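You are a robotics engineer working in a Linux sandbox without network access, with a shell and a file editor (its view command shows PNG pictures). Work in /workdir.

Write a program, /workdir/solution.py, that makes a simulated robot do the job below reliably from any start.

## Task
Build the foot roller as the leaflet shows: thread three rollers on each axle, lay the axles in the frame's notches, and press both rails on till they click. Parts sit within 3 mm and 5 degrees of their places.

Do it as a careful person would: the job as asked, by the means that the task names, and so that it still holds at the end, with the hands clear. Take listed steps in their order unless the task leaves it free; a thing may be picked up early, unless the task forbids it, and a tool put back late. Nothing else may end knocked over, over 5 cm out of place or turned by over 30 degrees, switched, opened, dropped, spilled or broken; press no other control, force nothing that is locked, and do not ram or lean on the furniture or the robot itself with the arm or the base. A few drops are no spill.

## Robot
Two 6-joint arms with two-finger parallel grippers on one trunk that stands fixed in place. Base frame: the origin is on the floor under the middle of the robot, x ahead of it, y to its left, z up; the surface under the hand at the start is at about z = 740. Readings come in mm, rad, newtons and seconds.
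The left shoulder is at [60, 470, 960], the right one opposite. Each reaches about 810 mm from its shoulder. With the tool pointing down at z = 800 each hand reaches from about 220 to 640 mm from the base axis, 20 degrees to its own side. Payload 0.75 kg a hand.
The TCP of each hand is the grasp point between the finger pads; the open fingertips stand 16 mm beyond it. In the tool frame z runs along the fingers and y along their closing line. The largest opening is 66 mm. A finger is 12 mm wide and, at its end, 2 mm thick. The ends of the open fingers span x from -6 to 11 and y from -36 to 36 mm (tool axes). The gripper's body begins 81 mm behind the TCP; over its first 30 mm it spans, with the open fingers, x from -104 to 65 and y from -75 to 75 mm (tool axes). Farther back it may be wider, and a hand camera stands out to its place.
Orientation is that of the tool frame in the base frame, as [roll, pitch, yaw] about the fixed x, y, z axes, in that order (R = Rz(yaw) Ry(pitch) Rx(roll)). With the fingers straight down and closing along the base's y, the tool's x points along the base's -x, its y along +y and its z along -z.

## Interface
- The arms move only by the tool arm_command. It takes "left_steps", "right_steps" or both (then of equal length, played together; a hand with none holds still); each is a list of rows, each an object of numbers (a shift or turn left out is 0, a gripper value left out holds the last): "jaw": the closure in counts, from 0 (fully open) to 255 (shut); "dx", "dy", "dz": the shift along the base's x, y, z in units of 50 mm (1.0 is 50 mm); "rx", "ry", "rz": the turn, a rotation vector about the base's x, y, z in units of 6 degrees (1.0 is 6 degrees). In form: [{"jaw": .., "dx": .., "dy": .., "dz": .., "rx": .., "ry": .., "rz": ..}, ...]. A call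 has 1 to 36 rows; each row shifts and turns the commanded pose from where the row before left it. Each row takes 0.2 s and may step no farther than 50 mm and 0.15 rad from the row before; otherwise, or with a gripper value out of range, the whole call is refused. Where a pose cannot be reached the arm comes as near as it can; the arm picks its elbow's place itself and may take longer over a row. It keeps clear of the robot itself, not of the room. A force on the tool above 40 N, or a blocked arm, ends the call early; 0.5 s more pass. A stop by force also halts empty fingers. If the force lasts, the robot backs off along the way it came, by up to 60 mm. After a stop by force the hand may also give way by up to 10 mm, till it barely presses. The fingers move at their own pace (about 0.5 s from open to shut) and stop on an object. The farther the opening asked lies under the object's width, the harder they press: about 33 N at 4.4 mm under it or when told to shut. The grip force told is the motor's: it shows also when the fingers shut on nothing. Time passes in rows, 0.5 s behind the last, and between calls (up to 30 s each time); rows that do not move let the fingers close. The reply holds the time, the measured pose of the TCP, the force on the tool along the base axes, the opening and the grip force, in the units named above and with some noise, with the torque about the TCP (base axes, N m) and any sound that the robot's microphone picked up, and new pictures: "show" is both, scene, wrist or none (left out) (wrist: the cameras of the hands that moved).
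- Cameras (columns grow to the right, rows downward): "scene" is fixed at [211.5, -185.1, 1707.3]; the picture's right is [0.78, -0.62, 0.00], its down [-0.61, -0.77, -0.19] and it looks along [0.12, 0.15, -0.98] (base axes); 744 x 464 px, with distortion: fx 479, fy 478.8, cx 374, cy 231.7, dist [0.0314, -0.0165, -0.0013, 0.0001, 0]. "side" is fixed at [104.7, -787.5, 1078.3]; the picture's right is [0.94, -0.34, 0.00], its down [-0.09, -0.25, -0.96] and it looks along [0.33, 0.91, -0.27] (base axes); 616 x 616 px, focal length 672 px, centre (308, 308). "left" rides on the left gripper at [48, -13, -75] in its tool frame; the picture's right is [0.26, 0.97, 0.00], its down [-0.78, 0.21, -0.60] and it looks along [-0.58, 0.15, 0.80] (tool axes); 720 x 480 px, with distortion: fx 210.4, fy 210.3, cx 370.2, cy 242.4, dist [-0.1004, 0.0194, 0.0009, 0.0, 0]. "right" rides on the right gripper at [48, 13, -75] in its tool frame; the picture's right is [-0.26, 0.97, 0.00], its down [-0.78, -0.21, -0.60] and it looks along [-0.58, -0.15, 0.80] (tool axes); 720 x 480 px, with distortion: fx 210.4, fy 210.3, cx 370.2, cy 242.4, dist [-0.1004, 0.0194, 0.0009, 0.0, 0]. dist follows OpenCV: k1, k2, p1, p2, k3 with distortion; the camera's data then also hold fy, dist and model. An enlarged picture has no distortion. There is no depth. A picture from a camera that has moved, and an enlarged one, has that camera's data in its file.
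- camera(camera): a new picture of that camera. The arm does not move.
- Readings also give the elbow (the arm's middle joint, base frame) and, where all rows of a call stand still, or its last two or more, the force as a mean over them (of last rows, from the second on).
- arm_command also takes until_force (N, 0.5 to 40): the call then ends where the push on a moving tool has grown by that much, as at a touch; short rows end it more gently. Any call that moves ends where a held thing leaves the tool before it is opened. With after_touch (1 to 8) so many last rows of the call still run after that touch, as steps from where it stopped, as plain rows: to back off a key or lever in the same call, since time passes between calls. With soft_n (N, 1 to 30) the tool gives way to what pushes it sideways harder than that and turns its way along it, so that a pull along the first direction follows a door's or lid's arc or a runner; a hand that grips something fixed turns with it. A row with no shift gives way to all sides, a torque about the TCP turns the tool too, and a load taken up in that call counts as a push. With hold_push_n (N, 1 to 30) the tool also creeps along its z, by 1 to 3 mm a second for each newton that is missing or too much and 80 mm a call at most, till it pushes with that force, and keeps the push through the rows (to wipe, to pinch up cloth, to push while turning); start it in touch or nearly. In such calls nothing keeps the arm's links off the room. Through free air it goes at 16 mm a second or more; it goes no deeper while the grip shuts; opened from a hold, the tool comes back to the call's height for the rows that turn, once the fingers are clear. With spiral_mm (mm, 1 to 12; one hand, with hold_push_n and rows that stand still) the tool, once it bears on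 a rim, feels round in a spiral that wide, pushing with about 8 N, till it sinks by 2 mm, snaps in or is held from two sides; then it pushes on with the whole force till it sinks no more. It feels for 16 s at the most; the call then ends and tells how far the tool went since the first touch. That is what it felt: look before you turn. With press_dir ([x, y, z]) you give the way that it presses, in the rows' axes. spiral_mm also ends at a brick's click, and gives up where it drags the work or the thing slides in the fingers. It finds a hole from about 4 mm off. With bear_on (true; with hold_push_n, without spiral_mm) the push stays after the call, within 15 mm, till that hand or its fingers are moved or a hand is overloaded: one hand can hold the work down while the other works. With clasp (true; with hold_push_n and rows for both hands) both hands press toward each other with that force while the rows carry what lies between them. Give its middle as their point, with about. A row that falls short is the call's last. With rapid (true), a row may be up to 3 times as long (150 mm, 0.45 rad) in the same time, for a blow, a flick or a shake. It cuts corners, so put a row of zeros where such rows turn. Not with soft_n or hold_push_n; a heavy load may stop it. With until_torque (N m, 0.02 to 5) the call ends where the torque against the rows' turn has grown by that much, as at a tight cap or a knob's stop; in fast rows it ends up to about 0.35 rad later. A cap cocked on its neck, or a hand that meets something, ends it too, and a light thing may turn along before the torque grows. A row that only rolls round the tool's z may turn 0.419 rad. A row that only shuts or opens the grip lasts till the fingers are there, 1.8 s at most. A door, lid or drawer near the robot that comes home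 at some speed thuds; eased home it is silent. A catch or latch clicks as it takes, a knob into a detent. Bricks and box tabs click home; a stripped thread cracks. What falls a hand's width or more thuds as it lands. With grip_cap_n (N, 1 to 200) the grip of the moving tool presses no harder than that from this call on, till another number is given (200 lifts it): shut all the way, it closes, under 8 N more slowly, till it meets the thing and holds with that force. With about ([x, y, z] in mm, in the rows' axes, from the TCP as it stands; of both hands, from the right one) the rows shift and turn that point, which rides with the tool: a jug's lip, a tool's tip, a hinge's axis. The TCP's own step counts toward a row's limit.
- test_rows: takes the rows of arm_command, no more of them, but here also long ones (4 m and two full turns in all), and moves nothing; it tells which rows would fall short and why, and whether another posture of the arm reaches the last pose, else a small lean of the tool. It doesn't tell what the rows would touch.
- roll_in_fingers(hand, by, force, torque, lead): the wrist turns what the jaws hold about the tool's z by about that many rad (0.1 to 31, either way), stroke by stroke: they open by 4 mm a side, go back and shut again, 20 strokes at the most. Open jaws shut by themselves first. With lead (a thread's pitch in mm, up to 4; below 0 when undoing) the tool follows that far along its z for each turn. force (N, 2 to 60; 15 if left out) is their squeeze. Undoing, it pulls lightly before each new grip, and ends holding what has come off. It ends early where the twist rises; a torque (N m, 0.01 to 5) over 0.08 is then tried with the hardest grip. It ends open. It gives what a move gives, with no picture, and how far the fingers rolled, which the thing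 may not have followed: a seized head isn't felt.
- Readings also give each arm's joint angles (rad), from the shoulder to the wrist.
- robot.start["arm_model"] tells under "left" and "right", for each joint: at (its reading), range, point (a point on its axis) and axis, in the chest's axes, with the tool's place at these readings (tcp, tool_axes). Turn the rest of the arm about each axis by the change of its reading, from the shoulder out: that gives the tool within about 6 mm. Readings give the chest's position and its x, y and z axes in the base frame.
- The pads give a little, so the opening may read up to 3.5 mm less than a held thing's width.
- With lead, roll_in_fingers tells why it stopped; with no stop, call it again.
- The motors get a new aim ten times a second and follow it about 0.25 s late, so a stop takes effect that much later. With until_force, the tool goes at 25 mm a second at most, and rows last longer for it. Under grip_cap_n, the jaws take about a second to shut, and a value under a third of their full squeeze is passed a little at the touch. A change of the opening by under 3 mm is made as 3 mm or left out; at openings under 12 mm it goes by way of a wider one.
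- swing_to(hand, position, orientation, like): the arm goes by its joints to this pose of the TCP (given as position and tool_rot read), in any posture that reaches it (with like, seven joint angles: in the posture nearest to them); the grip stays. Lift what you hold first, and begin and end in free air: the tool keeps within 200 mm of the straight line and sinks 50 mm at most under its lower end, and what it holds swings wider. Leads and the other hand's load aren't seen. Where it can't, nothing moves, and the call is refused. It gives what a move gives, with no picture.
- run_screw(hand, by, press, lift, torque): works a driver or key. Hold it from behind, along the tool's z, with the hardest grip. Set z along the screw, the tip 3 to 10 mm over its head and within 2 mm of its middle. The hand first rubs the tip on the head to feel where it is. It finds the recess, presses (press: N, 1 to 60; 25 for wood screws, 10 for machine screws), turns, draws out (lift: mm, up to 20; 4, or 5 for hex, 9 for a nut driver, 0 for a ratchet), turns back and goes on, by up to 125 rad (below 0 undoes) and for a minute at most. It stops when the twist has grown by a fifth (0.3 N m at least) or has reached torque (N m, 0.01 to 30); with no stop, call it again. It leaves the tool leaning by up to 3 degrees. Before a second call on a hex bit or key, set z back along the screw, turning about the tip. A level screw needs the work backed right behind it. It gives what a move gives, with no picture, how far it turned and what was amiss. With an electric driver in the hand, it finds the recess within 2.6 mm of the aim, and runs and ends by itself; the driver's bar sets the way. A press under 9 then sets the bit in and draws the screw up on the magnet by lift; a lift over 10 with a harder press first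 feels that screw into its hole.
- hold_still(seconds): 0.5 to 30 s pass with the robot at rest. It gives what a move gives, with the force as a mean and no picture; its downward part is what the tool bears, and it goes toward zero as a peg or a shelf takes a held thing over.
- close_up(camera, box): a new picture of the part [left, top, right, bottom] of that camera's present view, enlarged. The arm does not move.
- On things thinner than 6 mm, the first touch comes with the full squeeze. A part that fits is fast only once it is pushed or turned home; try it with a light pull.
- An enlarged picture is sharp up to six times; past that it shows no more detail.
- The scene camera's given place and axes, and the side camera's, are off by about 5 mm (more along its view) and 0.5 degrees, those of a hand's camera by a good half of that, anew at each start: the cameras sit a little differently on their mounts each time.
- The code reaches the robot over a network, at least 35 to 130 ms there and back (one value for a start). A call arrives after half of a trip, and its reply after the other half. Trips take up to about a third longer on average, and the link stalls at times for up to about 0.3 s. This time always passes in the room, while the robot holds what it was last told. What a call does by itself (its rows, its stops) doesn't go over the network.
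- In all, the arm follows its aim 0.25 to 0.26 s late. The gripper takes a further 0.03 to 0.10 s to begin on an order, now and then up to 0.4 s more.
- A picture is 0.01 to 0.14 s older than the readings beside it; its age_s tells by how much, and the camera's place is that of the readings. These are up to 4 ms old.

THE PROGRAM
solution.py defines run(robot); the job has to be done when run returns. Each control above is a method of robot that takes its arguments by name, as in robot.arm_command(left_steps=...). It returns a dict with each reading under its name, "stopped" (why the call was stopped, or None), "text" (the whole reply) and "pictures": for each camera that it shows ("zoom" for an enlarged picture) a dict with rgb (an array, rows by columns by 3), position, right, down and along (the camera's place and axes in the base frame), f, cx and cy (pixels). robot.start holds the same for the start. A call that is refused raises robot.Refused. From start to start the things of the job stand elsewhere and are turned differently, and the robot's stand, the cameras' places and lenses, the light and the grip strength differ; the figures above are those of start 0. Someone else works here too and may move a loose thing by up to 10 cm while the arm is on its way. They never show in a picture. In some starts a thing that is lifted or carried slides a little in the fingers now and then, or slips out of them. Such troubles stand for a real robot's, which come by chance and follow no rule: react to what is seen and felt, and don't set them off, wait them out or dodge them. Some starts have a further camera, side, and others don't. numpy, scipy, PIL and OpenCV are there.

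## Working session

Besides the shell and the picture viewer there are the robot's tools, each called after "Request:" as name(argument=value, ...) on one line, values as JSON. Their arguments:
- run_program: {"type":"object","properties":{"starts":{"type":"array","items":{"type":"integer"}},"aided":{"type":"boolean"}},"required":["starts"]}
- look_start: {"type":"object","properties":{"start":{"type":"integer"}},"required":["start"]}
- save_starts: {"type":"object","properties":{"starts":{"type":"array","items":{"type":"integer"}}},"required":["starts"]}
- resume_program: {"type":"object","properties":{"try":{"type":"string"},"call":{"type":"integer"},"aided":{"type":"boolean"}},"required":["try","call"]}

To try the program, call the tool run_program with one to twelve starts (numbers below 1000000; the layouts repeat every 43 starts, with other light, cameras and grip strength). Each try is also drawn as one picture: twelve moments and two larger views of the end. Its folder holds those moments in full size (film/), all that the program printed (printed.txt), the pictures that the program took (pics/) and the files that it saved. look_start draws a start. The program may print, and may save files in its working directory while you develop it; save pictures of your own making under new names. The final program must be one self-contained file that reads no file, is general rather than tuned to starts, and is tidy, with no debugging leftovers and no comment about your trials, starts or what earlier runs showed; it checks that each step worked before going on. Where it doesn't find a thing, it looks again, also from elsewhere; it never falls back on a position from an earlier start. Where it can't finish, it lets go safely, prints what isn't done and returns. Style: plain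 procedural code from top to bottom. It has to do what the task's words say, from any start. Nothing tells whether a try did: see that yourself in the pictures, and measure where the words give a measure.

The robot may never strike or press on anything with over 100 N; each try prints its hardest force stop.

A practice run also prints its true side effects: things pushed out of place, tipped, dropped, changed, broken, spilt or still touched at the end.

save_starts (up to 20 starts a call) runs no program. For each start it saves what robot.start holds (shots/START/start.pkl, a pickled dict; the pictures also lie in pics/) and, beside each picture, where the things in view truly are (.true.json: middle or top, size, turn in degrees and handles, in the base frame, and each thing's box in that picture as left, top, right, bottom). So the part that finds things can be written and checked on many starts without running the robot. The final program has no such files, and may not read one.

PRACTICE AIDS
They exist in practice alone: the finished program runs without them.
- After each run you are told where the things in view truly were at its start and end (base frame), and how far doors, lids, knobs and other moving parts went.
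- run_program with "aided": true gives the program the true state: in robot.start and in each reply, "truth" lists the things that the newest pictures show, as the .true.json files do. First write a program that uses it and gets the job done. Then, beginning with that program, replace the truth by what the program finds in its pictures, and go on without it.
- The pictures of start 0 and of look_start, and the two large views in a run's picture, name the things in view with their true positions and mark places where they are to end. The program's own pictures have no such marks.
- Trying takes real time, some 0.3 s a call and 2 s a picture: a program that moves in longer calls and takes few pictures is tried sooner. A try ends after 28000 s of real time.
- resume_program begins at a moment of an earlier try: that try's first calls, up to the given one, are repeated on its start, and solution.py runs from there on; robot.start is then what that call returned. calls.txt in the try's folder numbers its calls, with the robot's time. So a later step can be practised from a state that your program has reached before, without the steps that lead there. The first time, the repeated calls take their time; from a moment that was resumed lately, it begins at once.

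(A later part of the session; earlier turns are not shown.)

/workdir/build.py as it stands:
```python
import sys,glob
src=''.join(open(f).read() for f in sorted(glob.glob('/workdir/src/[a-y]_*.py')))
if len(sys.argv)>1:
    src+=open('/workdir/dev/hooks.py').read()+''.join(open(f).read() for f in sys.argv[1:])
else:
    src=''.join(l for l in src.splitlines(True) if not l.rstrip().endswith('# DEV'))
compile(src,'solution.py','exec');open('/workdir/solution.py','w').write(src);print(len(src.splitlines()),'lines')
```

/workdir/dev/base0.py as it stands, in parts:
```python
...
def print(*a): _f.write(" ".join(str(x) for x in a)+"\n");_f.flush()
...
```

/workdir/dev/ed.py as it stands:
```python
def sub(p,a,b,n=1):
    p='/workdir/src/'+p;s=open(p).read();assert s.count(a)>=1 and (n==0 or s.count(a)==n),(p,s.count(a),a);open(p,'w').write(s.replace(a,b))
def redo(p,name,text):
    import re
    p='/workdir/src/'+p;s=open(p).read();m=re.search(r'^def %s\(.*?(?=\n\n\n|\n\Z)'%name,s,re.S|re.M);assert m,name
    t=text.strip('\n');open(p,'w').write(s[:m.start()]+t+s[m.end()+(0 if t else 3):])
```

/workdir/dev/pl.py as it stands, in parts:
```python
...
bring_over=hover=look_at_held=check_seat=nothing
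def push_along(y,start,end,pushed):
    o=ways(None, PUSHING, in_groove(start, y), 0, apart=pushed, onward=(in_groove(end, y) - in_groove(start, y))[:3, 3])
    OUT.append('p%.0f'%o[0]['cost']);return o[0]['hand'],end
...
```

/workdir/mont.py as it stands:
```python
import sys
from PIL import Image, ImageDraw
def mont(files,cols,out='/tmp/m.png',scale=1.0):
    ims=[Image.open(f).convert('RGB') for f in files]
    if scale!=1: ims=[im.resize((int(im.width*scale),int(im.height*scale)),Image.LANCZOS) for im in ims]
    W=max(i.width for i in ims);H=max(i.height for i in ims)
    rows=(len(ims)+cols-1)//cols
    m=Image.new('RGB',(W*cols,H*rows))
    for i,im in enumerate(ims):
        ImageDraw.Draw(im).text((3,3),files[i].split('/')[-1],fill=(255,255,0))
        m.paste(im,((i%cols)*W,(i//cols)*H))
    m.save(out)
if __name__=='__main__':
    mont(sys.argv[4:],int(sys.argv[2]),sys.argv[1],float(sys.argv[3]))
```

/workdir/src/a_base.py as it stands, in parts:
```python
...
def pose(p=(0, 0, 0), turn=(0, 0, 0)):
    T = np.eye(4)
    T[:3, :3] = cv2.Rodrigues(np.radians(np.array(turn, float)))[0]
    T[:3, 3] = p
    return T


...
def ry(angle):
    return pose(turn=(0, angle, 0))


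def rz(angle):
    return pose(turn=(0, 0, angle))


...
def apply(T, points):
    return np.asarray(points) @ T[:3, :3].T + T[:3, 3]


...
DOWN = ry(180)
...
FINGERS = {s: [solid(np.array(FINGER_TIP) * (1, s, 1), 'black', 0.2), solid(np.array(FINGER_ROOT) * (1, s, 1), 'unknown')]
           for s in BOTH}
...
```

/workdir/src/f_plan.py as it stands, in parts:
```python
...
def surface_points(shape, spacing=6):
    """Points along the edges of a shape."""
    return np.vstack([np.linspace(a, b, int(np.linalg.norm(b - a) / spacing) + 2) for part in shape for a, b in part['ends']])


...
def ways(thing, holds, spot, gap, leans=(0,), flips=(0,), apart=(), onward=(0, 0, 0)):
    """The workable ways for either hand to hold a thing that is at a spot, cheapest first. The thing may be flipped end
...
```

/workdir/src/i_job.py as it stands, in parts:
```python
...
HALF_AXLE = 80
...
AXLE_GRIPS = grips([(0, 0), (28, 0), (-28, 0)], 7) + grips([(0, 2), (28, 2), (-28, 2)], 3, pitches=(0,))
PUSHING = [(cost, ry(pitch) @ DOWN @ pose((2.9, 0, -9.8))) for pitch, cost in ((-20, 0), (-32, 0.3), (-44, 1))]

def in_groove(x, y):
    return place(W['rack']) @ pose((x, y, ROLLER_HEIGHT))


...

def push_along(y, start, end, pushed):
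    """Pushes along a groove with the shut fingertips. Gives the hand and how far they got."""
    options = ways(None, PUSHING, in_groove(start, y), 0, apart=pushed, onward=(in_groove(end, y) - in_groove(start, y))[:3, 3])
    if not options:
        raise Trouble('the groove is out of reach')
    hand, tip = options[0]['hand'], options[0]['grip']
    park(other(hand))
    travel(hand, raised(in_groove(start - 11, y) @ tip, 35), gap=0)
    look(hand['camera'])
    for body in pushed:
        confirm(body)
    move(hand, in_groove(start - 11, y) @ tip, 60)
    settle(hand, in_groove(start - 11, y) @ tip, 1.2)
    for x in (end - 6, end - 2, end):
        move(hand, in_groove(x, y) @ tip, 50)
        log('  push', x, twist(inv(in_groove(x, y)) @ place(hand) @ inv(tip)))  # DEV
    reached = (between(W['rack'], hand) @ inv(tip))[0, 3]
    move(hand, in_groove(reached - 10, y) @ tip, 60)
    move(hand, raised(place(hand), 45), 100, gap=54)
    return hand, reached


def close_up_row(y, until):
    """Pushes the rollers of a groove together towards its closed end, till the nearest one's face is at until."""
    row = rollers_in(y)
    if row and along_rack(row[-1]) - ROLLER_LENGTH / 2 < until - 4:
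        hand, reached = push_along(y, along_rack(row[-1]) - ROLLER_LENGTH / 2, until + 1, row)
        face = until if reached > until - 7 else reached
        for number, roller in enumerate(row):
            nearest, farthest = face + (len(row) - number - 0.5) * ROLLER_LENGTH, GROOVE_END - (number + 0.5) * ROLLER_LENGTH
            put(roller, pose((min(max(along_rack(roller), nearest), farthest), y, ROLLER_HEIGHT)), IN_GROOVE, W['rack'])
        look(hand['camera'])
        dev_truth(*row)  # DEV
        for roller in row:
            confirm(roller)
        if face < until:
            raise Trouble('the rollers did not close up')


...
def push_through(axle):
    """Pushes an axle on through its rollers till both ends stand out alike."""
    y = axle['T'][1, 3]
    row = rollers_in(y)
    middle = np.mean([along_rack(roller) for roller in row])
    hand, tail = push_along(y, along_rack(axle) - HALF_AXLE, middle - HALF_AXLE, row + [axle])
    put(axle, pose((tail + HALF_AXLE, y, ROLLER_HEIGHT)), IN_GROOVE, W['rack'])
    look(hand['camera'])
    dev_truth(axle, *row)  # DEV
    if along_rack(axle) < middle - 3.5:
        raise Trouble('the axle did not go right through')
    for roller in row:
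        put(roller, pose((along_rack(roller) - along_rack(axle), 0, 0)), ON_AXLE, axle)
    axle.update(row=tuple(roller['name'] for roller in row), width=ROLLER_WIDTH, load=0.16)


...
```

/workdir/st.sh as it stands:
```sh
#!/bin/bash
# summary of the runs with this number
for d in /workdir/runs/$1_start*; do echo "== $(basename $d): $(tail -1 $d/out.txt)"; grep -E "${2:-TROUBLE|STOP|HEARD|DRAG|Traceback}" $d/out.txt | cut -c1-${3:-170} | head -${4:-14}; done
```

```bash
cd /workdir && cat > /tmp/e.py <<'E'
exec(open('/workdir/dev/ed.py').read())
sub('i_job.py',"PUSHING = [(cost, ry(pitch) @ DOWN @ pose((2.9, 0, -9.8))) for pitch, cost in ((-20, 0), (-32, 0.3), (-44, 1))]",
"PUSHING = ((0, -20, 0), (0.3, -32, 0), (1, -44, 0), (0.3, -12, 180), (1.5, -10, 0), (4, 0, 0))")
sub('i_job.py','''def push_along(y, start, end, pushed):
    """Pushes along a groove with the shut fingertips. Gives the hand and how far they got."""
    options = ways(None, PUSHING, in_groove(start, y), 0,''','''def pushing(radius):
    """Tool poses at which the shut, tapering fingers touch the near end of a round thing, with a cost each."""
    holds = []
    for cost, pitch, flip in PUSHING:
        T = ry(pitch) @ rz(flip) @ DOWN @ pose((0, 0, -9.8))
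        points = apply(T, surface_points(FINGERS[1], 1))
        holds.append((cost, pose((-points[points[:, 2] < radius, 0].max(), 0, 0)) @ T))
    return holds


def push_along(y, start, end, radius, pushed):
    """Pushes along a groove with the shut fingertips. Gives the hand and how far they got."""
    options = ways(None, pushing(radius), in_groove(start, y), 0,''')
sub('i_job.py',"until + 1, row)","until + 1, 18, row)")
sub('i_job.py',"middle - HALF_AXLE, row + [axle])","middle - HALF_AXLE, 2, row + [axle])")
E
python3 /tmp/e.py; sed -i 's/def push_along(y,start,end,pushed)/def push_along(y,start,end,r,pushed)/; s/ways(None, PUSHING,/ways(None, pushing(r),/' dev/pl.py; python3 build.py dev/none.py; python3 dev/pl.py 3 19 0 9 37 10; cat dev/lib.py | head -30; python3 -c "
exec(open('dev/lib.py').read())
for r in (18,2):
  for c,T in pushing(r): print(r,c,apply(T,[(-0.8,0,15.8),(9.1,0,15.8)]).round(1).tolist())"
```

```text
1688 lines
3 ri:l2 kn:l2 sm:l2 ri:l2 kn:l2 ax:r3 ax:rl7 ax:rl7 | ax:lr8 ax:r3 ax:l3 | ra:r5 P1/0 ra:r2 P1/0 19s
19 ri:l2 kn:l2 sm:l2 ri:l2 kn:l2 ax:r3 ax:rl7 ax:rl7 | ax:lr8 ax:r3 ax:l3 | ra:r2 P1/0 ra:r3 P1/0 20s
0 ri:l2 kn:l1 sm:l2 ri:l2 kn:l2 ax:rl7 ax:rl7 ax:rl7 | ax:l5 ax:l3 ax:l3 | ra:r2 P1/0 ra:r3 P2/12 18s
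9 ri:l1 kn:l1 sm:l2 ri:l1 kn:l1 ax:rl7 ax:rl7 ax:rl7 | DRAG[-28  28](684,1.1) ax:l3 ax:l2 ax:l2 | ra:l3 P1/0 DRAG[-35   0](669,1.0) ra:l7 P3/24 15s
37 ri:l2 kn:l2 sm:l3 ri:l2 kn:l3 ax:rl7 ax:rl7 ax:rl7 | DRAG[-10 -17](674,1.0) ax:lr9 ax:lr9 ax:l7 | ra:r5 P3/24 ra:r4 P1/12 23s
10 ri:l2 kn:l2 sm:l2 ri:l2 kn:l2 ax:r6 ax:rl7 ax:rl7 | ax:lr8 ax:r7 ax:l5 | ra:r2 P1/0 ra:r8 P3/24 19s
import sys,glob,pickle,json,time,types
for f in sorted(glob.glob('/workdir/src/[a-y]_*.py')): exec(compile(open(f).read(),f,'exec'))
np.set_printoptions(precision=2,suppress=True,linewidth=170)
def load(f):
    c=json.load(open(f[:-4]+'.json'));c={k:np.array(v) if isinstance(v,list) else v for k,v in c.items()}
    c['rgb']=cv2.imread(f)[...,::-1].copy();return c
def fake(s):
    return types.SimpleNamespace(start=pickle.load(open(f'/workdir/shots/{s}/start.pkl','rb')))
def truth(s):
    return list({(t['name'],tuple(t['centre'])):t for f in glob.glob(f'/workdir/shots/{s}/pics/*.true.json') for t in json.load(open(f))['things']}.values())
def views(run):
    L=pickle.load(open(run+'/log.pkl','rb'));files={}
    for f in sorted(glob.glob(run+'/pics/*.png')):
        if '/000_' not in f:files.setdefault(f.split('_')[-1][:-4],[]).append(f)
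    for n,tag,r,pics,cmd in L:
        for k in pics: yield n,tag,k,r,files[k].pop(0)
def overlay(c,s=2):
    o,m,e,z=W['last'];im=cv2.resize(cv2.convertScaleAbs(c['rgb'][...,::-1],alpha=1.3),None,fx=s,fy=s,interpolation=cv2.INTER_CUBIC)
    for u,h in zip(o['pixels'],m):cv2.circle(im,tuple(int(v) for v in ((u+.5)*s-.5)*16),20,(0,255,0) if h else (0,0,255),-1,cv2.LINE_AA,4)
    return im
def ck(path):
    w,_,_=pickle.load(open(path,'rb'));W.clear();W.update(w)
def log(*a): print(*a)
def show(w): return '%s %.1f %s off %.0f elbow %.2f'%(w['hand']['name'],w['cost'],attitude(w['hand'],w['spot']@w['grip']).round(),(w['grip']@[4,0,8,1])[0],joints_for(w['hand'],w['spot']@w['grip'])[2]-w['hand']['crank'])
18 0 [[0.0, 0.0, -5.4], [-9.3, 0.0, -8.8]]
18 0.3 [[0.0, 0.0, -4.7], [-8.4, 0.0, -9.9]]
18 1 [[0.0, 0.0, -3.8], [-7.1, 0.0, -10.6]]
18 0.3 [[-9.7, 0.0, -6.0], [0.0, -0.0, -4.0]]
18 1.5 [[-3.9, 0.0, -5.8], [-13.7, 0.0, -7.5]]
18 4 [[-8.3, 0.0, -6.0], [-18.2, 0.0, -6.0]]
2 0 [[0.0, 0.0, -5.4], [-9.3, 0.0, -8.8]]
2 0.3 [[0.0, 0.0, -4.7], [-8.4, 0.0, -9.9]]
2 1 [[0.0, 0.0, -3.8], [-7.1, 0.0, -10.6]]
2 0.3 [[-9.7, 0.0, -6.0], [0.0, -0.0, -4.0]]
2 1.5 [[-1.2, 0.0, -5.8], [-11.0, 0.0, -7.5]]
2 4 [[-2.8, 0.0, -6.0], [-12.7, 0.0, -6.0]]
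```

Request:
run_program(starts=[5,19,3,9,23,10], aided=true)

```text
start 5: the program ran to its end; ended at 1201 s after 1009 calls; force stops 0; side effects: none; picture: runs/029_start5/film.png
truly, at the start (base frame, mm): roller frame middle [503.0, 19.0, 766.0], turned -89.0 degrees; roller axle middle [470.0, -131.0, 762.0], turned -90.0 degrees; ribbed roller middle [402.0, 325.0, 768.0], turned -90.0 degrees; knobbly roller middle [402.0, 255.0, 768.0], turned -90.0 degrees; ribbed roller middle [480.0, 325.0, 768.0], turned -90.0 degrees; roller axle middle [470.0, -170.0, 762.0], turned -90.0 degrees; knobbly roller middle [480.0, 255.0, 768.0], turned -90.0 degrees; smooth roller middle [558.0, 325.0, 768.0], turned -90.0 degrees; knobbly roller middle [480.0, 185.0, 768.0], turned -90.0 degrees; roller axle middle [470.0, -207.0, 762.0], turned -90.0 degrees; ribbed roller middle [558.0, 255.0, 768.0], turned -90.0 degrees; knobbly roller middle [558.0, 185.0, 768.0], turned -90.0 degrees; ribbed roller middle [402.0, 185.0, 768.0], turned -90.0 degrees; keeper rail middle [335.0, -26.0, 747.0], turned 95.0 degrees; keeper rail middle [384.0, 47.0, 747.0], turned 87.0 degrees; scrap tray middle [490.0, 480.0, 755.0], turned -88.0 degrees
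truly, at the end (base frame, mm): roller frame middle [467.0, 43.0, 766.0], turned -89.0 degrees; roller axle middle [468.0, 43.0, 779.0], turned 91.0 degrees; ribbed roller middle [421.0, 98.0, 778.0], turned -89.0 degrees; knobbly roller middle [469.0, -12.0, 778.0], turned -89.0 degrees; ribbed roller middle [515.0, -11.0, 778.0], turned -89.0 degrees; roller axle middle [468.0, 98.0, 779.0], turned -89.0 degrees; knobbly roller middle [467.0, 98.0, 778.0], turned -89.0 degrees; smooth roller middle [467.0, 43.0, 778.0], turned -89.0 degrees; knobbly roller middle [421.0, 43.0, 778.0], turned -89.0 degrees; roller axle middle [470.0, -12.0, 779.0], turned -89.0 degrees; ribbed roller middle [513.0, 99.0, 778.0], turned -89.0 degrees; knobbly roller middle [514.0, 44.0, 778.0], turned -89.0 degrees; ribbed roller middle [423.0, -13.0, 778.0], turned -89.0 degrees; keeper rail middle [546.0, 44.0, 792.0], turned 91.0 degrees; keeper rail middle [388.0, 42.0, 792.0], turned 91.0 degrees; star knob middle [385.0, -395.0, 750.0], turned 90.0 degrees
Trouble: the rail does not go into its place
Trouble: the rail does not go into its place
Trouble: the rail does not go into its place
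Trouble: the rail does not go into its place
The foot roller is built.

start 19: the program ran to its end; ended at 1007 s after 748 calls; force stops 0; side effects: none; picture: runs/029_start19/film.png
truly, at the start (base frame, mm): roller frame middle [414.0, -123.0, 766.0], turned -87.0 degrees; roller axle middle [370.0, -281.0, 762.0], turned -90.0 degrees; ribbed roller middle [302.0, 175.0, 768.0], turned -90.0 degrees; knobbly roller middle [302.0, 105.0, 768.0], turned -90.0 degrees; ribbed roller middle [380.0, 175.0, 768.0], turned -90.0 degrees; roller axle middle [370.0, -321.0, 762.0], turned -90.0 degrees; knobbly roller middle [380.0, 105.0, 768.0], turned -90.0 degrees; smooth roller middle [458.0, 175.0, 768.0], turned -90.0 degrees; knobbly roller middle [380.0, 35.0, 768.0], turned -90.0 degrees; roller axle middle [370.0, -357.0, 762.0], turned -90.0 degrees; ribbed roller middle [458.0, 105.0, 768.0], turned -90.0 degrees; knobbly roller middle [458.0, 35.0, 768.0], turned -90.0 degrees; ribbed roller middle [302.0, 35.0, 768.0], turned -90.0 degrees; keeper rail middle [212.0, -184.0, 747.0], turned 92.0 degrees; keeper rail middle [268.0, -119.0, 747.0], turned -87.0 degrees; leaflet middle [622.0, -65.0, 873.0], turned -91.0 degrees
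truly, at the end (base frame, mm): roller frame middle [414.0, -123.0, 766.0], turned -88.0 degrees; roller axle middle [414.0, -122.0, 779.0], turned 92.0 degrees; ribbed roller middle [366.0, -69.0, 778.0], turned -88.0 degrees; knobbly roller middle [418.0, -177.0, 778.0], turned 92.0 degrees; ribbed roller middle [371.0, -179.0, 778.0], turned 92.0 degrees; roller axle middle [413.0, -67.0, 779.0], turned 92.0 degrees; knobbly roller middle [412.0, -67.0, 778.0], turned -88.0 degrees; smooth roller middle [413.0, -122.0, 778.0], turned -88.0 degrees; knobbly roller middle [367.0, -125.0, 778.0], turned -88.0 degrees; roller axle middle [415.0, -177.0, 779.0], turned -88.0 degrees; ribbed roller middle [458.0, -66.0, 778.0], turned -88.0 degrees; knobbly roller middle [459.0, -121.0, 778.0], turned -88.0 degrees; ribbed roller middle [464.0, -175.0, 778.0], turned 92.0 degrees; keeper rail middle [493.0, -119.0, 792.0], turned 93.0 degrees; keeper rail middle [335.0, -126.0, 792.0], turned -87.0 degrees; clamp knob middle [420.0, 490.0, 817.0], turned -90.0 degrees
Trouble: the ribbed is no longer where it was
Trouble: the rail has not clicked
Trouble: the rail has not clicked
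The foot roller is built.

start 3: the program ran to its end; ended at 914 s after 683 calls; force stops 0; side effects: none; picture: runs/029_start3/film.png
truly, at the start (base frame, mm): roller frame middle [399.0, -149.0, 766.0], turned -90.0 degrees; roller axle middle [370.0, -281.0, 762.0], turned -90.0 degrees; ribbed roller middle [302.0, 175.0, 768.0], turned -90.0 degrees; knobbly roller middle [302.0, 105.0, 768.0], turned -90.0 degrees; ribbed roller middle [380.0, 175.0, 768.0], turned -90.0 degrees; roller axle middle [370.0, -320.0, 762.0], turned -90.0 degrees; knobbly roller middle [380.0, 105.0, 768.0], turned -90.0 degrees; smooth roller middle [458.0, 175.0, 768.0], turned -90.0 degrees; knobbly roller middle [380.0, 35.0, 768.0], turned -90.0 degrees; roller axle middle [370.0, -357.0, 762.0], turned -90.0 degrees; ribbed roller middle [458.0, 105.0, 768.0], turned -90.0 degrees; knobbly roller middle [458.0, 35.0, 768.0], turned -90.0 degrees; ribbed roller middle [302.0, 35.0, 768.0], turned -90.0 degrees; keeper rail middle [251.0, -390.0, 747.0], turned 128.0 degrees; keeper rail middle [231.0, -173.0, 747.0], turned -108.0 degrees; leaflet middle [625.0, -129.0, 873.0], turned -91.0 degrees
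truly, at the end (base frame, mm): roller frame middle [399.0, -149.0, 766.0], turned -90.0 degrees; roller axle middle [398.0, -149.0, 779.0], turned 90.0 degrees; ribbed roller middle [353.0, -94.0, 778.0], turned -90.0 degrees; knobbly roller middle [400.0, -204.0, 778.0], turned 90.0 degrees; ribbed roller middle [352.0, -204.0, 778.0], turned 90.0 degrees; roller axle middle [399.0, -94.0, 779.0], turned 90.0 degrees; knobbly roller middle [399.0, -94.0, 778.0], turned -90.0 degrees; smooth roller middle [399.0, -149.0, 778.0], turned -90.0 degrees; knobbly roller middle [353.0, -149.0, 778.0], turned -90.0 degrees; roller axle middle [397.0, -204.0, 779.0], turned -90.0 degrees; ribbed roller middle [446.0, -94.0, 778.0], turned -90.0 degrees; knobbly roller middle [445.0, -150.0, 778.0], turned -90.0 degrees; ribbed roller middle [446.0, -204.0, 778.0], turned 90.0 degrees; keeper rail middle [478.0, -150.0, 792.0], turned -90.0 degrees; keeper rail middle [320.0, -149.0, 792.0], turned -90.0 degrees; clamp knob middle [420.0, 490.0, 817.0], turned -90.0 degrees
The foot roller is built.

start 9: the program ran to its end; ended at 1028 s after 790 calls; force stops 0; side effects: none; picture: runs/029_start9/film.png
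truly, at the start (base frame, mm): roller frame middle [561.0, 61.0, 766.0], turned -88.0 degrees; roller axle middle [520.0, -81.0, 762.0], turned -90.0 degrees; ribbed roller middle [452.0, 375.0, 768.0], turned -90.0 degrees; knobbly roller middle [452.0, 305.0, 768.0], turned -90.0 degrees; ribbed roller middle [530.0, 375.0, 768.0], turned -90.0 degrees; roller axle middle [520.0, -121.0, 762.0], turned -90.0 degrees; knobbly roller middle [530.0, 305.0, 768.0], turned -90.0 degrees; smooth roller middle [608.0, 375.0, 768.0], turned -90.0 degrees; knobbly roller middle [530.0, 235.0, 768.0], turned -90.0 degrees; roller axle middle [520.0, -157.0, 762.0], turned -90.0 degrees; ribbed roller middle [608.0, 305.0, 768.0], turned -90.0 degrees; knobbly roller middle [608.0, 235.0, 768.0], turned -90.0 degrees; ribbed roller middle [452.0, 235.0, 768.0], turned -90.0 degrees; keeper rail middle [354.0, 49.0, 747.0], turned -100.0 degrees; keeper rail middle [408.0, 0.0, 747.0], turned 88.0 degrees; star knob middle [435.0, -345.0, 750.0], turned 90.0 degrees
truly, at the end (base frame, mm): roller frame middle [503.0, 97.0, 766.0], turned -88.0 degrees; roller axle middle [504.0, 97.0, 779.0], turned 92.0 degrees; ribbed roller middle [455.0, 151.0, 778.0], turned -88.0 degrees; knobbly roller middle [504.0, 43.0, 778.0], turned -88.0 degrees; ribbed roller middle [550.0, 44.0, 778.0], turned -88.0 degrees; roller axle middle [503.0, 152.0, 779.0], turned 92.0 degrees; knobbly roller middle [501.0, 152.0, 778.0], turned -88.0 degrees; smooth roller middle [503.0, 97.0, 778.0], turned -88.0 degrees; knobbly roller middle [457.0, 96.0, 778.0], turned -88.0 degrees; roller axle middle [506.0, 43.0, 779.0], turned 92.0 degrees; ribbed roller middle [547.0, 153.0, 778.0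], turned -88.0 degrees; knobbly roller middle [549.0, 98.0, 778.0], turned -88.0 degrees; ribbed roller middle [458.0, 41.0, 778.0], turned -88.0 degrees; keeper rail middle [582.0, 100.0, 792.0], turned -88.0 degrees; keeper rail middle [424.0, 95.0, 792.0], turned 91.0 degrees; stack weight middle [410.0, -480.0, 746.0], turned -87.0 degrees
The foot roller is built.

start 23: the program ran to its end; ended at 848 s after 672 calls; force stops 0; side effects: none; picture: runs/029_start23/film.png
truly, at the start (base frame, mm): roller frame middle [461.0, -101.0, 766.0], turned 2.0 degrees; roller axle middle [420.0, -231.0, 762.0], turned -90.0 degrees; ribbed roller middle [352.0, 225.0, 768.0], turned -90.0 degrees; knobbly roller middle [352.0, 155.0, 768.0], turned -90.0 degrees; ribbed roller middle [430.0, 225.0, 768.0], turned -90.0 degrees; roller axle middle [420.0, -271.0, 762.0], turned -90.0 degrees; knobbly roller middle [430.0, 155.0, 768.0], turned -90.0 degrees; smooth roller middle [508.0, 225.0, 768.0], turned -90.0 degrees; knobbly roller middle [430.0, 85.0, 768.0], turned -90.0 degrees; roller axle middle [420.0, -307.0, 762.0], turned -90.0 degrees; ribbed roller middle [508.0, 155.0, 768.0], turned -90.0 degrees; knobbly roller middle [508.0, 85.0, 768.0], turned -90.0 degrees; ribbed roller middle [352.0, 85.0, 768.0], turned -90.0 degrees; keeper rail middle [237.0, -37.0, 747.0], turned 92.0 degrees; keeper rail middle [327.0, -69.0, 747.0], turned -92.0 degrees; scrap tray middle [440.0, 380.0, 755.0], turned -88.0 degrees
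truly, at the end (base frame, mm): roller frame middle [461.0, -100.0, 766.0], turned 2.0 degrees; roller axle middle [460.0, -101.0, 779.0], turned -178.0 degrees; ribbed roller middle [404.0, -56.0, 778.0], turned -178.0 degrees; knobbly roller middle [515.0, -98.0, 778.0], turned -178.0 degrees; ribbed roller middle [517.0, -144.0, 778.0], turned -178.0 degrees; roller axle middle [405.0, -103.0, 779.0], turned -178.0 degrees; knobbly roller middle [405.0, -102.0, 778.0], turned -178.0 degrees; smooth roller middle [460.0, -100.0, 778.0], turned -178.0 degrees; knobbly roller middle [459.0, -54.0, 778.0], turned -178.0 degrees; roller axle middle [515.0, -100.0, 779.0], turned 2.0 degrees; ribbed roller middle [407.0, -148.0, 778.0], turned -178.0 degrees; knobbly roller middle [462.0, -146.0, 778.0], turned -178.0 degrees; ribbed roller middle [514.0, -52.0, 778.0], turned -178.0 degrees; keeper rail middle [463.0, -179.0, 792.0], turned 2.0 degrees; keeper rail middle [458.0, -21.0, 792.0], turned -178.0 degrees; star knob middle [335.0, -495.0, 750.0], turned 90.0 degrees
The foot roller is built.

start 10: the program ran to its end; ended at 998 s after 742 calls; force stops 0; side effects: none; picture: runs/029_start10/film.png
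truly, at the start (base frame, mm): roller frame middle [521.0, -116.0, 766.0], turned -90.0 degrees; roller axle middle [470.0, -281.0, 762.0], turned -90.0 degrees; ribbed roller middle [402.0, 175.0, 768.0], turned -90.0 degrees; knobbly roller middle [402.0, 105.0, 768.0], turned -90.0 degrees; ribbed roller middle [480.0, 175.0, 768.0], turned -90.0 degrees; roller axle middle [470.0, -321.0, 762.0], turned -90.0 degrees; knobbly roller middle [480.0, 105.0, 768.0], turned -90.0 degrees; smooth roller middle [558.0, 175.0, 768.0], turned -90.0 degrees; knobbly roller middle [480.0, 35.0, 768.0], turned -90.0 degrees; roller axle middle [470.0, -357.0, 762.0], turned -90.0 degrees; ribbed roller middle [558.0, 105.0, 768.0], turned -90.0 degrees; knobbly roller middle [558.0, 35.0, 768.0], turned -90.0 degrees; ribbed roller middle [402.0, 35.0, 768.0], turned -90.0 degrees; keeper rail middle [366.0, -129.0, 747.0], turned 115.0 degrees; keeper rail middle [333.0, -288.0, 747.0], turned 37.0 degrees; scrap tray middle [490.0, 330.0, 755.0], turned -88.0 degrees
truly, at the end (base frame, mm): roller frame middle [521.0, -116.0, 766.0], turned -90.0 degrees; roller axle middle [520.0, -115.0, 779.0], turned -90.0 degrees; ribbed roller middle [474.0, -61.0, 778.0], turned -90.0 degrees; knobbly roller middle [522.0, -170.0, 778.0], turned 90.0 degrees; ribbed roller middle [476.0, -171.0, 778.0], turned 90.0 degrees; roller axle middle [522.0, -61.0, 779.0], turned -90.0 degrees; knobbly roller middle [520.0, -61.0, 778.0], turned -90.0 degrees; smooth roller middle [520.0, -115.0, 778.0], turned -90.0 degrees; knobbly roller middle [474.0, -116.0, 778.0], turned -90.0 degrees; roller axle middle [520.0, -170.0, 779.0], turned 90.0 degrees; ribbed roller middle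 [566.0, -61.0, 778.0], turned -90.0 degrees; knobbly roller middle [566.0, -115.0, 778.0], turned -90.0 degrees; ribbed roller middle [568.0, -170.0, 778.0], turned 90.0 degrees; keeper rail middle [442.0, -116.0, 792.0], turned 90.0 degrees; keeper rail middle [600.0, -115.0, 792.0], turned -90.0 degrees; star knob middle [385.0, -545.0, 750.0], turned 90.0 degrees
Trouble: the axle slipped out of the fingers
Trouble: something is in the way of the right hand
Trouble: the rail does not sit in its place
The foot roller is built.
```

```bash
cd /workdir && ./st.sh 029; d=runs/029_start5; n=$(grep -n TROUBLE $d/out.txt | head -1 | cut -d: -f1); sed -n "$((n-60)),$((n))p" $d/out.txt | grep -v look | cut -c1-170
```

```text
== 029_start10: 742 END cpu 77
284 STOP stopped in row 5 (right hand): the held thing left the tool; the commanded pose is now the measured one
285 TROUBLE the axle slipped out of the fingers | command < drive < move < fetch < skewer < thread_axles
624 HEARD snap
652 TROUBLE something is in the way of the right hand | settle < hover < seat < fit_rails
680 TROUBLE the rail does not sit in its place | check_seat < seat < fit_rails
737 HEARD snap
== 029_start19: 748 END cpu 75
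 66 TROUBLE the ribbed is no longer where it was | confirm < move_roller < thread_axles
639 TROUBLE the rail has not clicked | press < fit_rails
664 TROUBLE the rail has not clicked | press < fit_rails
685 HEARD snap
743 HEARD snap
== 029_start23: 672 END cpu 71
614 HEARD snap
668 HEARD snap
== 029_start3: 683 END cpu 69
614 HEARD snap
679 HEARD snap
== 029_start5: 1009 END cpu 95
665 TROUBLE the rail does not go into its place | seat < fit_rails
743 TROUBLE the rail does not go into its place | seat < fit_rails
824 TROUBLE the rail does not go into its place | seat < fit_rails
898 TROUBLE the rail does not go into its place | seat < fit_rails
934 HEARD snap
937 DRAG [-43.3 25. 0. ] 681.2484498197621 1.083617145780602
1004 HEARD snap
== 029_start9: 790 END cpu 75
460 DRAG [-28.3 28.3 0. ] 683.2832883277822 1.111736681771669
706 HEARD snap
709 DRAG [-33.8 9.1 0. ] 670.4664198387661 1.0067918826095081
785 HEARD snap
604 TRUE rail [425.0, 6.0, 847.0] 91.0 0 est-true [-2.3 20.2 -1. ] hd 91.2 pitch -0.4
609 TRUE rail [424.0, 7.0, 822.0] 92.0 0 est-true [-1.7 20. 0.1] hd 92.0 pitch 0.1
610 over 30 [-0.2 0. 0.3 0.1 0.1 -0.1]
614 TRUE rail [424.0, 8.0, 804.0] 91.0 0 est-true [-1.6 19.2 -0.2] hd 91.6 pitch -0.2
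619 over 13 [ 0.5 0.6 -0.8 0. -0.2 0.1]
620 down 7 [-0. 0.3 8.6 -0.2 0.1 -0. ] [ 1. -0.8 3.5]
621 down 3 [-0.6 -0.3 7.5 -0.3 0.4 -0.2] [-7.9 7.4 7.3]
622 down 0 [-2.5 -1.9 7.9 -0.3 0.6 -0. ] [-13.2 12.3 13.5]
625 TRUE rail [426.0, 6.0, 799.0] 92.0 0 est-true [-1.6 18.6 -0.4] hd 91.9 pitch -0.2
625 sits [[ 78.1 2.1 7.4] [-71.9 2. 7.1]]
631 TRUE rail [424.0, 8.0, 805.0] 91.0 1 est-true [-2.4 18.4 -0.8] hd 91.6 pitch -0.9
634 over 13 [-0.3 0.7 -1. 0. -0.1 -0.3]
635 down 7 [ 0. -0.5 7.5 -0.3 0.2 -0.1] [ 2.3 -2.4 6. ]
636 down 3 [-0.2 -1.5 7.6 -0.2 0.3 0.4] [-11.5 10.3 8.2]
637 down 0 [-2.4 -3.2 7.7 -0.3 0.4 0.2] [-13.6 12.3 12.9]
640 TRUE rail [427.0, 7.0, 799.0] 92.0 0 est-true [-1.9 17.8 -0.3] hd 92.1 pitch -0.2
640 sits [[ 77.9 2.9 7.5] [-72.1 2.4 7.2]]
645 TRUE rail [424.0, 10.0, 805.0] 92.0 0 est-true [-1.5 17.8 -0.3] hd 91.8 pitch -0.5
645 over 13 [ 0.2 -0.2 0.4 0. 0.4 -0.1]
646 down 7 [ 1.2 -0.9 6.9 -0.2 -0.1 -0. ] [-6. 6.9 5. ]
647 down 3 [ 0.1 -2. 7.5 -0.2 0.2 0.2] [-7.5 9.5 10.1]
648 down 0 [-0.5 -2.9 8. -0.7 0.6 0.5] [ 3.6 -0.5 18.8]
651 TRUE rail [427.0, 10.0, 799.0] 92.0 0 est-true [-2.3 17.4 -0.4] hd 92.3 pitch -0.3
651 sits [[ 75.3 3. 7.6] [-74.7 1.8 7.1]]
658 TRUE rail [423.0, 10.0, 804.0] 92.0 1 est-true [-1.6 17.5 -0.6] hd 91.7 pitch -0.1
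659 over 13 [ 0.5 -0.2 -0.3 -0. -0.1 0.1]
660 down 7 [-0.9 -1.5 7.5 -0.3 0.4 0.2] [ 3. -2.6 9. ]
661 down 3 [-0.8 -1.4 7.6 -0.3 0.4 0. ] [-7.2 6.1 9.7]
662 down 0 [-0.8 -1.6 7.4 -0.3 0.3 0. ] [-8.7 9.1 18.7]
665 TRUE rail [426.0, 9.0, 799.0] 92.0 0 est-true [-2.3 19.9 -0.4] hd 92.0 pitch -0.3
665 sits [[ 73.6 1.4 7.6] [-76.4 1.3 7.1]]
665 TROUBLE the rail does not go into its place | seat < fit_rails
```

```bash
cd /workdir && d=runs/029_start5; grep -n -E "CKPT rail|TRUE rail|search rail|PLAN rail" $d/out.txt | head -12 | cut -c1-200; awk '$1>=585 && $1<=612' $d/out.txt | grep -E "look|grasp" | cut -c1-200
```

```text
4:  3 search rail scene 480 0.80/0.84@[381. 66. 740. 86.] 0.77/0.94@[332. -12. 740. -86.]
5:  3 search rail scene 480 0.80/0.84@[381. 66. 740. 86.]
30: 25 TRUE rail [335.0, -26.0, 747.0] 95.0 0 est-true [-1.5 11.3 0.1] hd -85.1 pitch 0.0
31: 25 TRUE rail [384.0, 47.0, 747.0] 87.0 0 est-true [-1.5 17.8 0.4] hd 87.1 pitch 0.0
411:583 CKPT rail cpu 63
412:583 PLAN rail cost 5.3 take left[388. 188. 763. -93. 0. -12.] off 85 put left[418. 152. 807. -88. -0. -12.] off 85
420:604 TRUE rail [425.0, 6.0, 847.0] 91.0 0 est-true [-2.3 20.2 -1. ] hd 91.2 pitch -0.4
424:609 TRUE rail [424.0, 7.0, 822.0] 92.0 0 est-true [-1.7 20. 0.1] hd 92.0 pitch 0.1
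429:614 TRUE rail [424.0, 8.0, 804.0] 91.0 0 est-true [-1.6 19.2 -0.2] hd 91.6 pitch -0.2
437:625 TRUE rail [426.0, 6.0, 799.0] 92.0 0 est-true [-1.6 18.6 -0.4] hd 91.9 pitch -0.2
442:631 TRUE rail [424.0, 8.0, 805.0] 91.0 1 est-true [-2.4 18.4 -0.8] hd 91.6 pitch -0.9
450:640 TRUE rail [427.0, 7.0, 799.0] 92.0 0 est-true [-1.9 17.8 -0.3] hd 92.1 pitch -0.2
588 look 157 left f210 *fin:30/37 *fin:30/31 *fin:1/1 rac:57/57 fra:65/70 sta:13/14 rai:15/21 rai:32/45 kno:2/3 kno:4/4 rib:2/2 rib:8/8 axl:1/1
591 look 158 left f210 *fin:25/37 *fin:34/34 rac:64/64 fra:46/48 sta:6/8 rai:15/15 rai:32/43 kno:4/4 rib:3/4 rib:7/8 axl:1/1 axl:1/1
597 grasp left rail miss [ 0.4 0.4 -0.7] gap 15.1
602 look 159 right f535 *fin:7/9 *fin:67/69 *fin:53/63 rac:3/3 fra:100/173 sta:19/21 *rai:151/191 kno:11/11 kno:15/16 smo:17/17 kno:22/24 kno:13/13 rib:9/13 rib:21/21 rib:18/19 rib:6/17
603 look 160 scene f1592 *fin:1/1 *fin:3/3 rac:28/28 fra:138/146 sta:87/87 rai:57/68 *rai:56/71 kno:30/32 smo:22/22 kno:14/14 kno:26/27 rib:21/35 rib:26/30 rib:17/23
604 look 161 left f210 *fin:26/31 *fin:12/13 *fin:0/8 rac:46/46 fra:58/64 sta:9/9 rai:31/31 *rai:24/37 kno:7/7 kno:16/18 smo:4/5 kno:2/2 rib:17/17 rib:11/13
607 look 162 right f536 *fin:5/5 *fin:60/63 *fin:57/58 rac:11/13 fra:125/190 sta:17/26 rai:10/10 *rai:114/155 kno:7/8 smo:6/7 kno:23/24 kno:3/3 rib:1/1 rib:20/21 rib:17/19 rib:4/6
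608 look 163 scene f1628 *fin:1/1 *fin:3/3 rac:22/22 fra:134/143 sta:86/88 rai:57/70 *rai:55/71 kno:32/34 kno:7/7 smo:25/25 kno:16/16 kno:25/25 rib:28/37 rib:23/33 rib:14/20
609 look 164 left f210 *fin:30/31 *fin:13/13 *fin:0/11 rac:47/47 fra:60/61 sta:9/9 rai:26/27 *rai:23/36 kno:13/14 kno:4/4 rib:14/14 rib:17/19
612 look 165 right f545 *fin:47/58 *fin:44/52 rac:15/16 fra:124/206 sta:24/27 rai:28/28 *rai:128/176 kno:10/11 kno:11/12 smo:9/9 kno:4/6 kno:9/9 rib:8/11 rib:4/4 rib:3/3 rib:4/14
```

```bash
cd /workdir && d=runs/029_start5; python3 mont.py /tmp/m.png 2 0.6 $d/look158.jpg $d/look160.jpg $d/look162.jpg $d/look163.jpg; grep -E "search" $d/out.txt | head -5 | cut -c1-200
```

```text
  3 search rack scene 480 0.70/0.96@[476. 272. 740. 2.]
  3 search frame scene 480 0.76/0.98@[499. 36. 740. -90.] 0.62/0.39@[497. 36. 740. 2.]
  3 search stand scene 480 0.75/0.83@[ 467. -153. 740. 2.] 0.69/0.60@[ 465. -153. 740. 86.] 0.59/0.28@[ 463. -147. 740. -66.] 0.57/0.14@[ 467. -153. 740. -26.]
  3 search rail scene 480 0.80/0.84@[381. 66. 740. 86.] 0.77/0.94@[332. -12. 740. -86.]
  3 search rail scene 480 0.80/0.84@[381. 66. 740. 86.]
```

View /tmp/m.png

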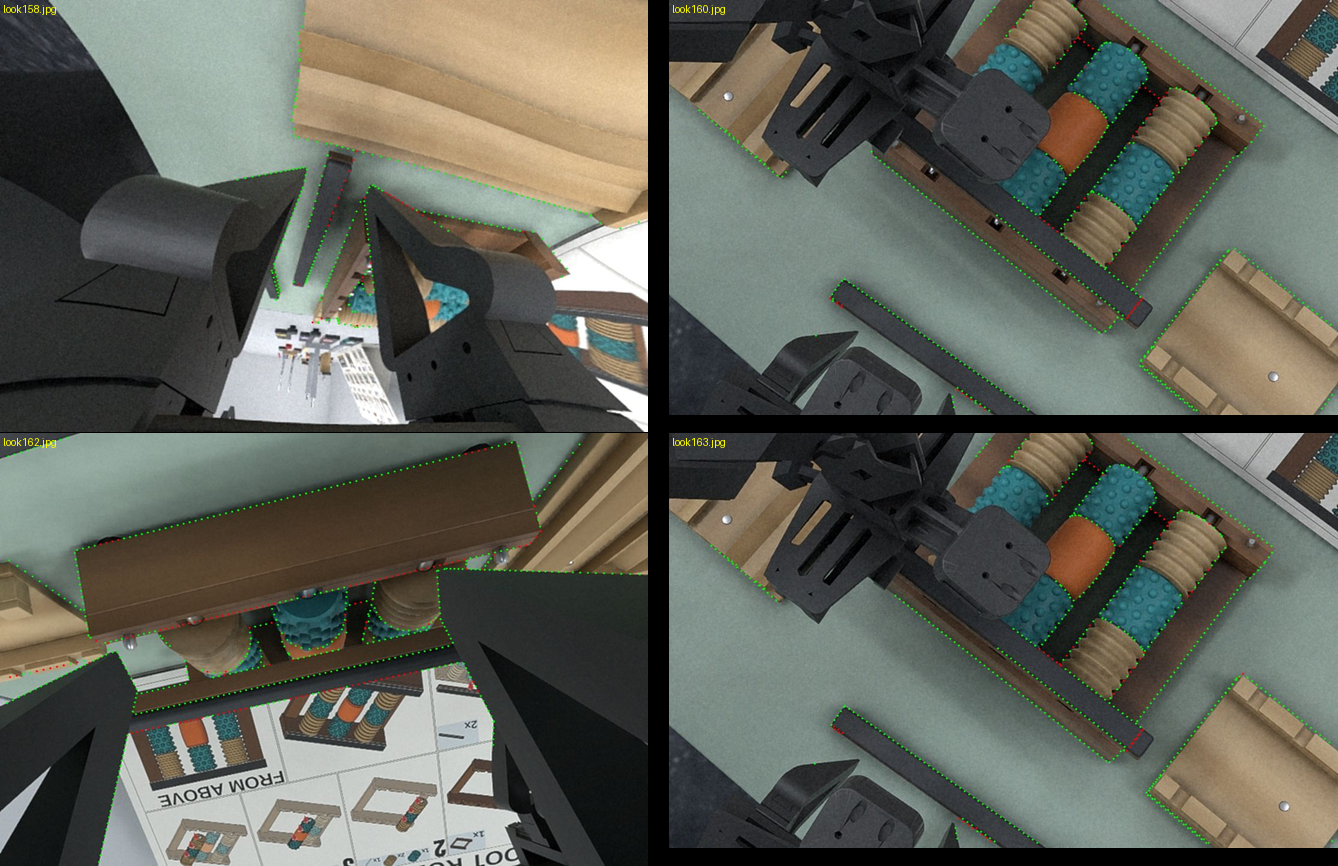

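```bash
cd /workdir && d=runs/029_start19; awk '$1>=52 && $1<=72' $d/out.txt | cut -c1-170 | head -30; awk '$1>=606 && $1<=745' $d/out.txt | grep -E "press|sits|TRUE|HEARD|TROUBLE|PLAN" | cut -c1-130 | head -90
```

```text
 52 look 14 left f210 *fin:23/26 *fin:27/27 rac:76/76 fra:17/17 rai:20/20 kno:8/8 smo:8/8 rib:11/11 rib:5/5 *rib:5/6 rib:7/7
 52 TRUE ribbed [286.0, 106.0, 831.0] -90.0 90 est-true [ 0.6 -0.8 -4.6] hd -0.0 pitch 0.8
 56 look 15 scene f1716 rac:86/86 fra:62/65 rai:60/80 rai:3/4 kno:13/13 smo:5/5 kno:37/37 kno:7/9
 57 look 16 left f210 *fin:22/26 *fin:24/27 rac:86/86 fra:4/4 rai:13/13 kno:10/10 smo:5/5 kno:3/3 rib:6/6 rib:5/5 *rib:9/10 rib:5/7
 57 TRUE ribbed [284.0, 104.0, 784.0] -90.0 90 est-true [ 0.6 -0.2 -3.9] hd 0.2 pitch 0.4
 62 over 12 [-1.1 0.9 -0.8 0.2 0.1 0.1]
 66 look 17 left f210 *fin:36/37 *fin:35/37 rac:76/76 fra:14/14 rai:20/21 kno:6/6 kno:14/14 smo:11/11 kno:6/6 kno:11/11 rib:9/9 rib:8/8 rib:0/6 rib:7/7
 66 TRUE ribbed [281.0, 105.0, 768.0] -90.0 90 est-true [ 2.3 -0.3 -0.7] hd 0.0 pitch 0.3
 66 TROUBLE the ribbed is no longer where it was | confirm < move_roller < thread_axles
 66 CKPT trouble cpu 22
 69 search ribbed scene 165 0.87/0.79@[-97. 0. 28. 0.]
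 69 CKPT thread cpu 23
 69 PLAN knobbly cost 1.6 take left[343. 105. 775. 0. 0. -0.] off 0 put left[324. 175. 775. 0. -0. -0.] off 0
 72 look 18 left f210 *fin:33/37 *fin:36/37 rac:52/53 fra:27/27 kno:10/10 kno:21/21 smo:16/16 kno:11/11 kno:30/30 rib:7/12 rib:3/3 rib:6/7 rib:7/7
609 TRUE rail [334.0, -127.0, 793.0] -87.0 0 est-true [-2.4 0.4 -0.6] hd -87.4 pitch 0.0
609 sits [[-75. -0.5 1.1] [ 75. -0.3 0.6]]
614 TRUE rail [334.0, -127.0, 793.0] -87.0 0 est-true [-2.2 0.5 -0.6] hd -87.4 pitch -0.0
614 TRUE frame [414.0, -123.0, 766.0] -87.0 0 est-true [-3.1 -0.2 0.6] hd -87.5 pitch 0.2
614 sits [[-75.1 -0.3 1.1] [ 74.9 -0. 0.6]]
622 press 0 [-0.6 1.1 -1.2] [1.4 1.5 8.1]
623 press 4 [ 0.2 0.6 -2.1] [-5.6 -8.9 6.6]
624 press 8 [ 0.6 0. -3.2] [-6.2 -8. 9.5]
625 press 12 [ 1.3 -0.7 -4. ] [-2.5 -4. 3. ]
626 press 16 [ 1.5 -0.8 -5.2] [0.4 1. 5.8]
627 press 20 [ 2.4 -1.5 -6.2] [3. 2.8 6.6]
628 press 24 [ 3.3 -2.3 -7.1] [-3.7 -5.3 6.7]
629 press 28 [ 4. -2.9 -8.1] [-5.6 -7.1 8.4]
630 press 32 [ 4.8 -3.6 -9. ] [-1.2 -3.2 9. ]
631 press 36 [ 5.6 -4.3 -10.1] [-2.2 -2.7 12.3]
632 press 40 [ 6.3 -5.1 -10.9] [-2.6 -3.1 13.7]
633 press 44 [ 7.1 -5.7 -12. ] [-4.7 -6.3 14.6]
634 press 48 [ 7.9 -6.3 -12.9] [-3.4 -4.9 16.6]
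635 press 52 [ 8.7 -6.9 -13.9] [-1.1 -1.1 20. ]
636 press 56 [ 9.5 -7.6 -14.8] [-6.4 -7.9 20.1]
639 TRUE rail [335.0, -127.0, 793.0] -87.0 0 est-true [-2.8 0.5 -0.2] hd -87.4 pitch 0.2
639 TRUE frame [414.0, -123.0, 766.0] -87.0 0 est-true [-2.6 0. 0.6] hd -87.4 pitch 0.2
639 sits [[-75. -0.3 1.3] [ 75. -0.2 1.2]]
639 TROUBLE the rail has not clicked | press < fit_rails
647 press 0 [-0.3 1.5 -1.3] [ 1.3 2.9 11. ]
648 press 4 [ 0.1 1.2 -2.2] [ 0.3 -0.9 12.5]
649 press 8 [ 0.8 0.4 -3.1] [-4.4 -6.5 8.1]
650 press 12 [ 1.4 -0.4 -4.1] [-3.1 -5.8 9.8]
651 press 16 [ 2.2 -1. -4.9] [4.3 3.7 6.5]
652 press 20 [ 3. -1.8 -5.8] [1.2 0. 7.9]
653 press 24 [ 3.8 -2.4 -6.7] [0.1 0.2 9.3]
654 press 28 [ 4.6 -3. -7.7] [ 0.3 0.2 10.5]
655 press 32 [ 5.3 -3.9 -8.6] [-4.5 -6. 8.6]
656 press 36 [ 6.1 -4.6 -9.5] [-1.7 -3.2 11.5]
657 press 40 [ 6.9 -5.1 -10.5] [ 1.3 -0.7 15.8]
658 press 44 [ 7.8 -5.6 -11.5] [-5. -7.4 15. ]
659 press 48 [ 8.5 -6.3 -12.4] [-4.8 -7.3 16.2]
660 press 52 [ 9.3 -7. -13.3] [-0.5 -1.8 17. ]
661 press 56 [ 10.1 -7.8 -14.2] [-4.7 -8. 16.9]
664 TRUE rail [335.0, -127.0, 793.0] -88.0 0 est-true [-2.8 0.7 -0.4] hd -87.6 pitch 0.3
664 TRUE frame [414.0, -123.0, 766.0] -88.0 0 est-true [-2.6 0.1 0.6] hd -87.5 pitch 0.2
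664 sits [[-75. -0.1 0.9] [ 75. -0.5 1.3]]
664 TROUBLE the rail has not clicked | press < fit_rails
671 press 0 [ 0.3 0.1 -1.1] [2. 1.1 8.4]
672 press 4 [ 0.5 -0.2 -2. ] [-2.3 -3.2 9. ]
673 press 8 [ 1.4 -1. -2.9] [-5.8 -8.5 10.6]
674 press 12 [ 2. -1.7 -3.8] [ 0.5 -1.1 15.1]
675 press 16 [ 2.8 -2.2 -4.7] [-0.3 -1.8 16.5]
676 press 20 [ 3.5 -3.2 -5.6] [-3.1 -4.4 8.2]
677 press 24 [ 4.2 -3.9 -6.3] [-1.9 -5. 8.7]
678 press 28 [ 4.9 -4.5 -7.2] [-2.5 -3.8 13.2]
679 press 32 [ 5.5 -5.3 -8.1] [ 0.2 -0.5 14.3]
680 press 36 [ 6.3 -5.8 -9.1] [ 0.2 -0.9 16.2]
681 press 40 [ 7.1 -6.4 -10.3] [-3.9 -5.2 16. ]
682 press 44 [ 7.8 -7.2 -11. ] [-4.8 -6. 18.1]
683 press 48 [ 8.5 -8. -12.3] [-5.1 -6.9 18.5]
684 press 52 [ 9.1 -8.6 -13.2] [-5.5 -8.5 19.4]
685 HEARD snap
685 press 56 [ 10.3 -9.5 -14.4] [-3.3 -5.3 22.1]
688 TRUE rail [335.0, -126.0, 792.0] -87.0 0 est-true [-2.6 0.2 0.6] hd -87.5 pitch 0.5
688 TRUE frame [414.0, -123.0, 766.0] -88.0 0 est-true [-2.4 0.5 0.6] hd -87.5 pitch 0.2
688 PLAN rail cost 2.5 take right[ 250. -206. 762. 92. 10. 0.] off 28 put right[ 491. -142. 806. 93. -0. 0.] off 28
705 TRUE rail [494.0, -118.0, 843.0] 92.0 1 est-true [-3.2 1. 0.1] hd -87.9 pitch 1.1
709 TRUE rail [493.0, -119.0, 821.0] 93.0 1 est-true [-3. 1. 1.] hd -87.5 pitch 0.2
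718 TRUE rail [494.0, -119.0, 803.0] 93.0 1 est-true [-2.7 0.8 0.4] hd -87.4 pitch 0.1
727 TRUE rail [493.0, -119.0, 793.0] 93.0 0 est-true [-2.7 0.8 1.1] hd -87.3 pitch 0.2
727 sits [[-75.6 -0.3 2.4] [ 74.4 -0. 2.5]]
732 TRUE rail [493.0, -120.0, 793.0] 93.0 0 est-true [-3. 1.2 1.2] hd -87.3 pitch 0.2
732 TRUE frame [414.0, -123.0, 766.0] -88.0 0 est-true [-2.3 0.5 0.6] hd -87.4 pitch 0.2
732 sits [[-75. -0.6 2.5] [ 75. -0.5 2.4]]
743 HEARD snap
743 press 0 [ 0.5 0.8 -0.8] [ 8.4 6.6 12.6]
```

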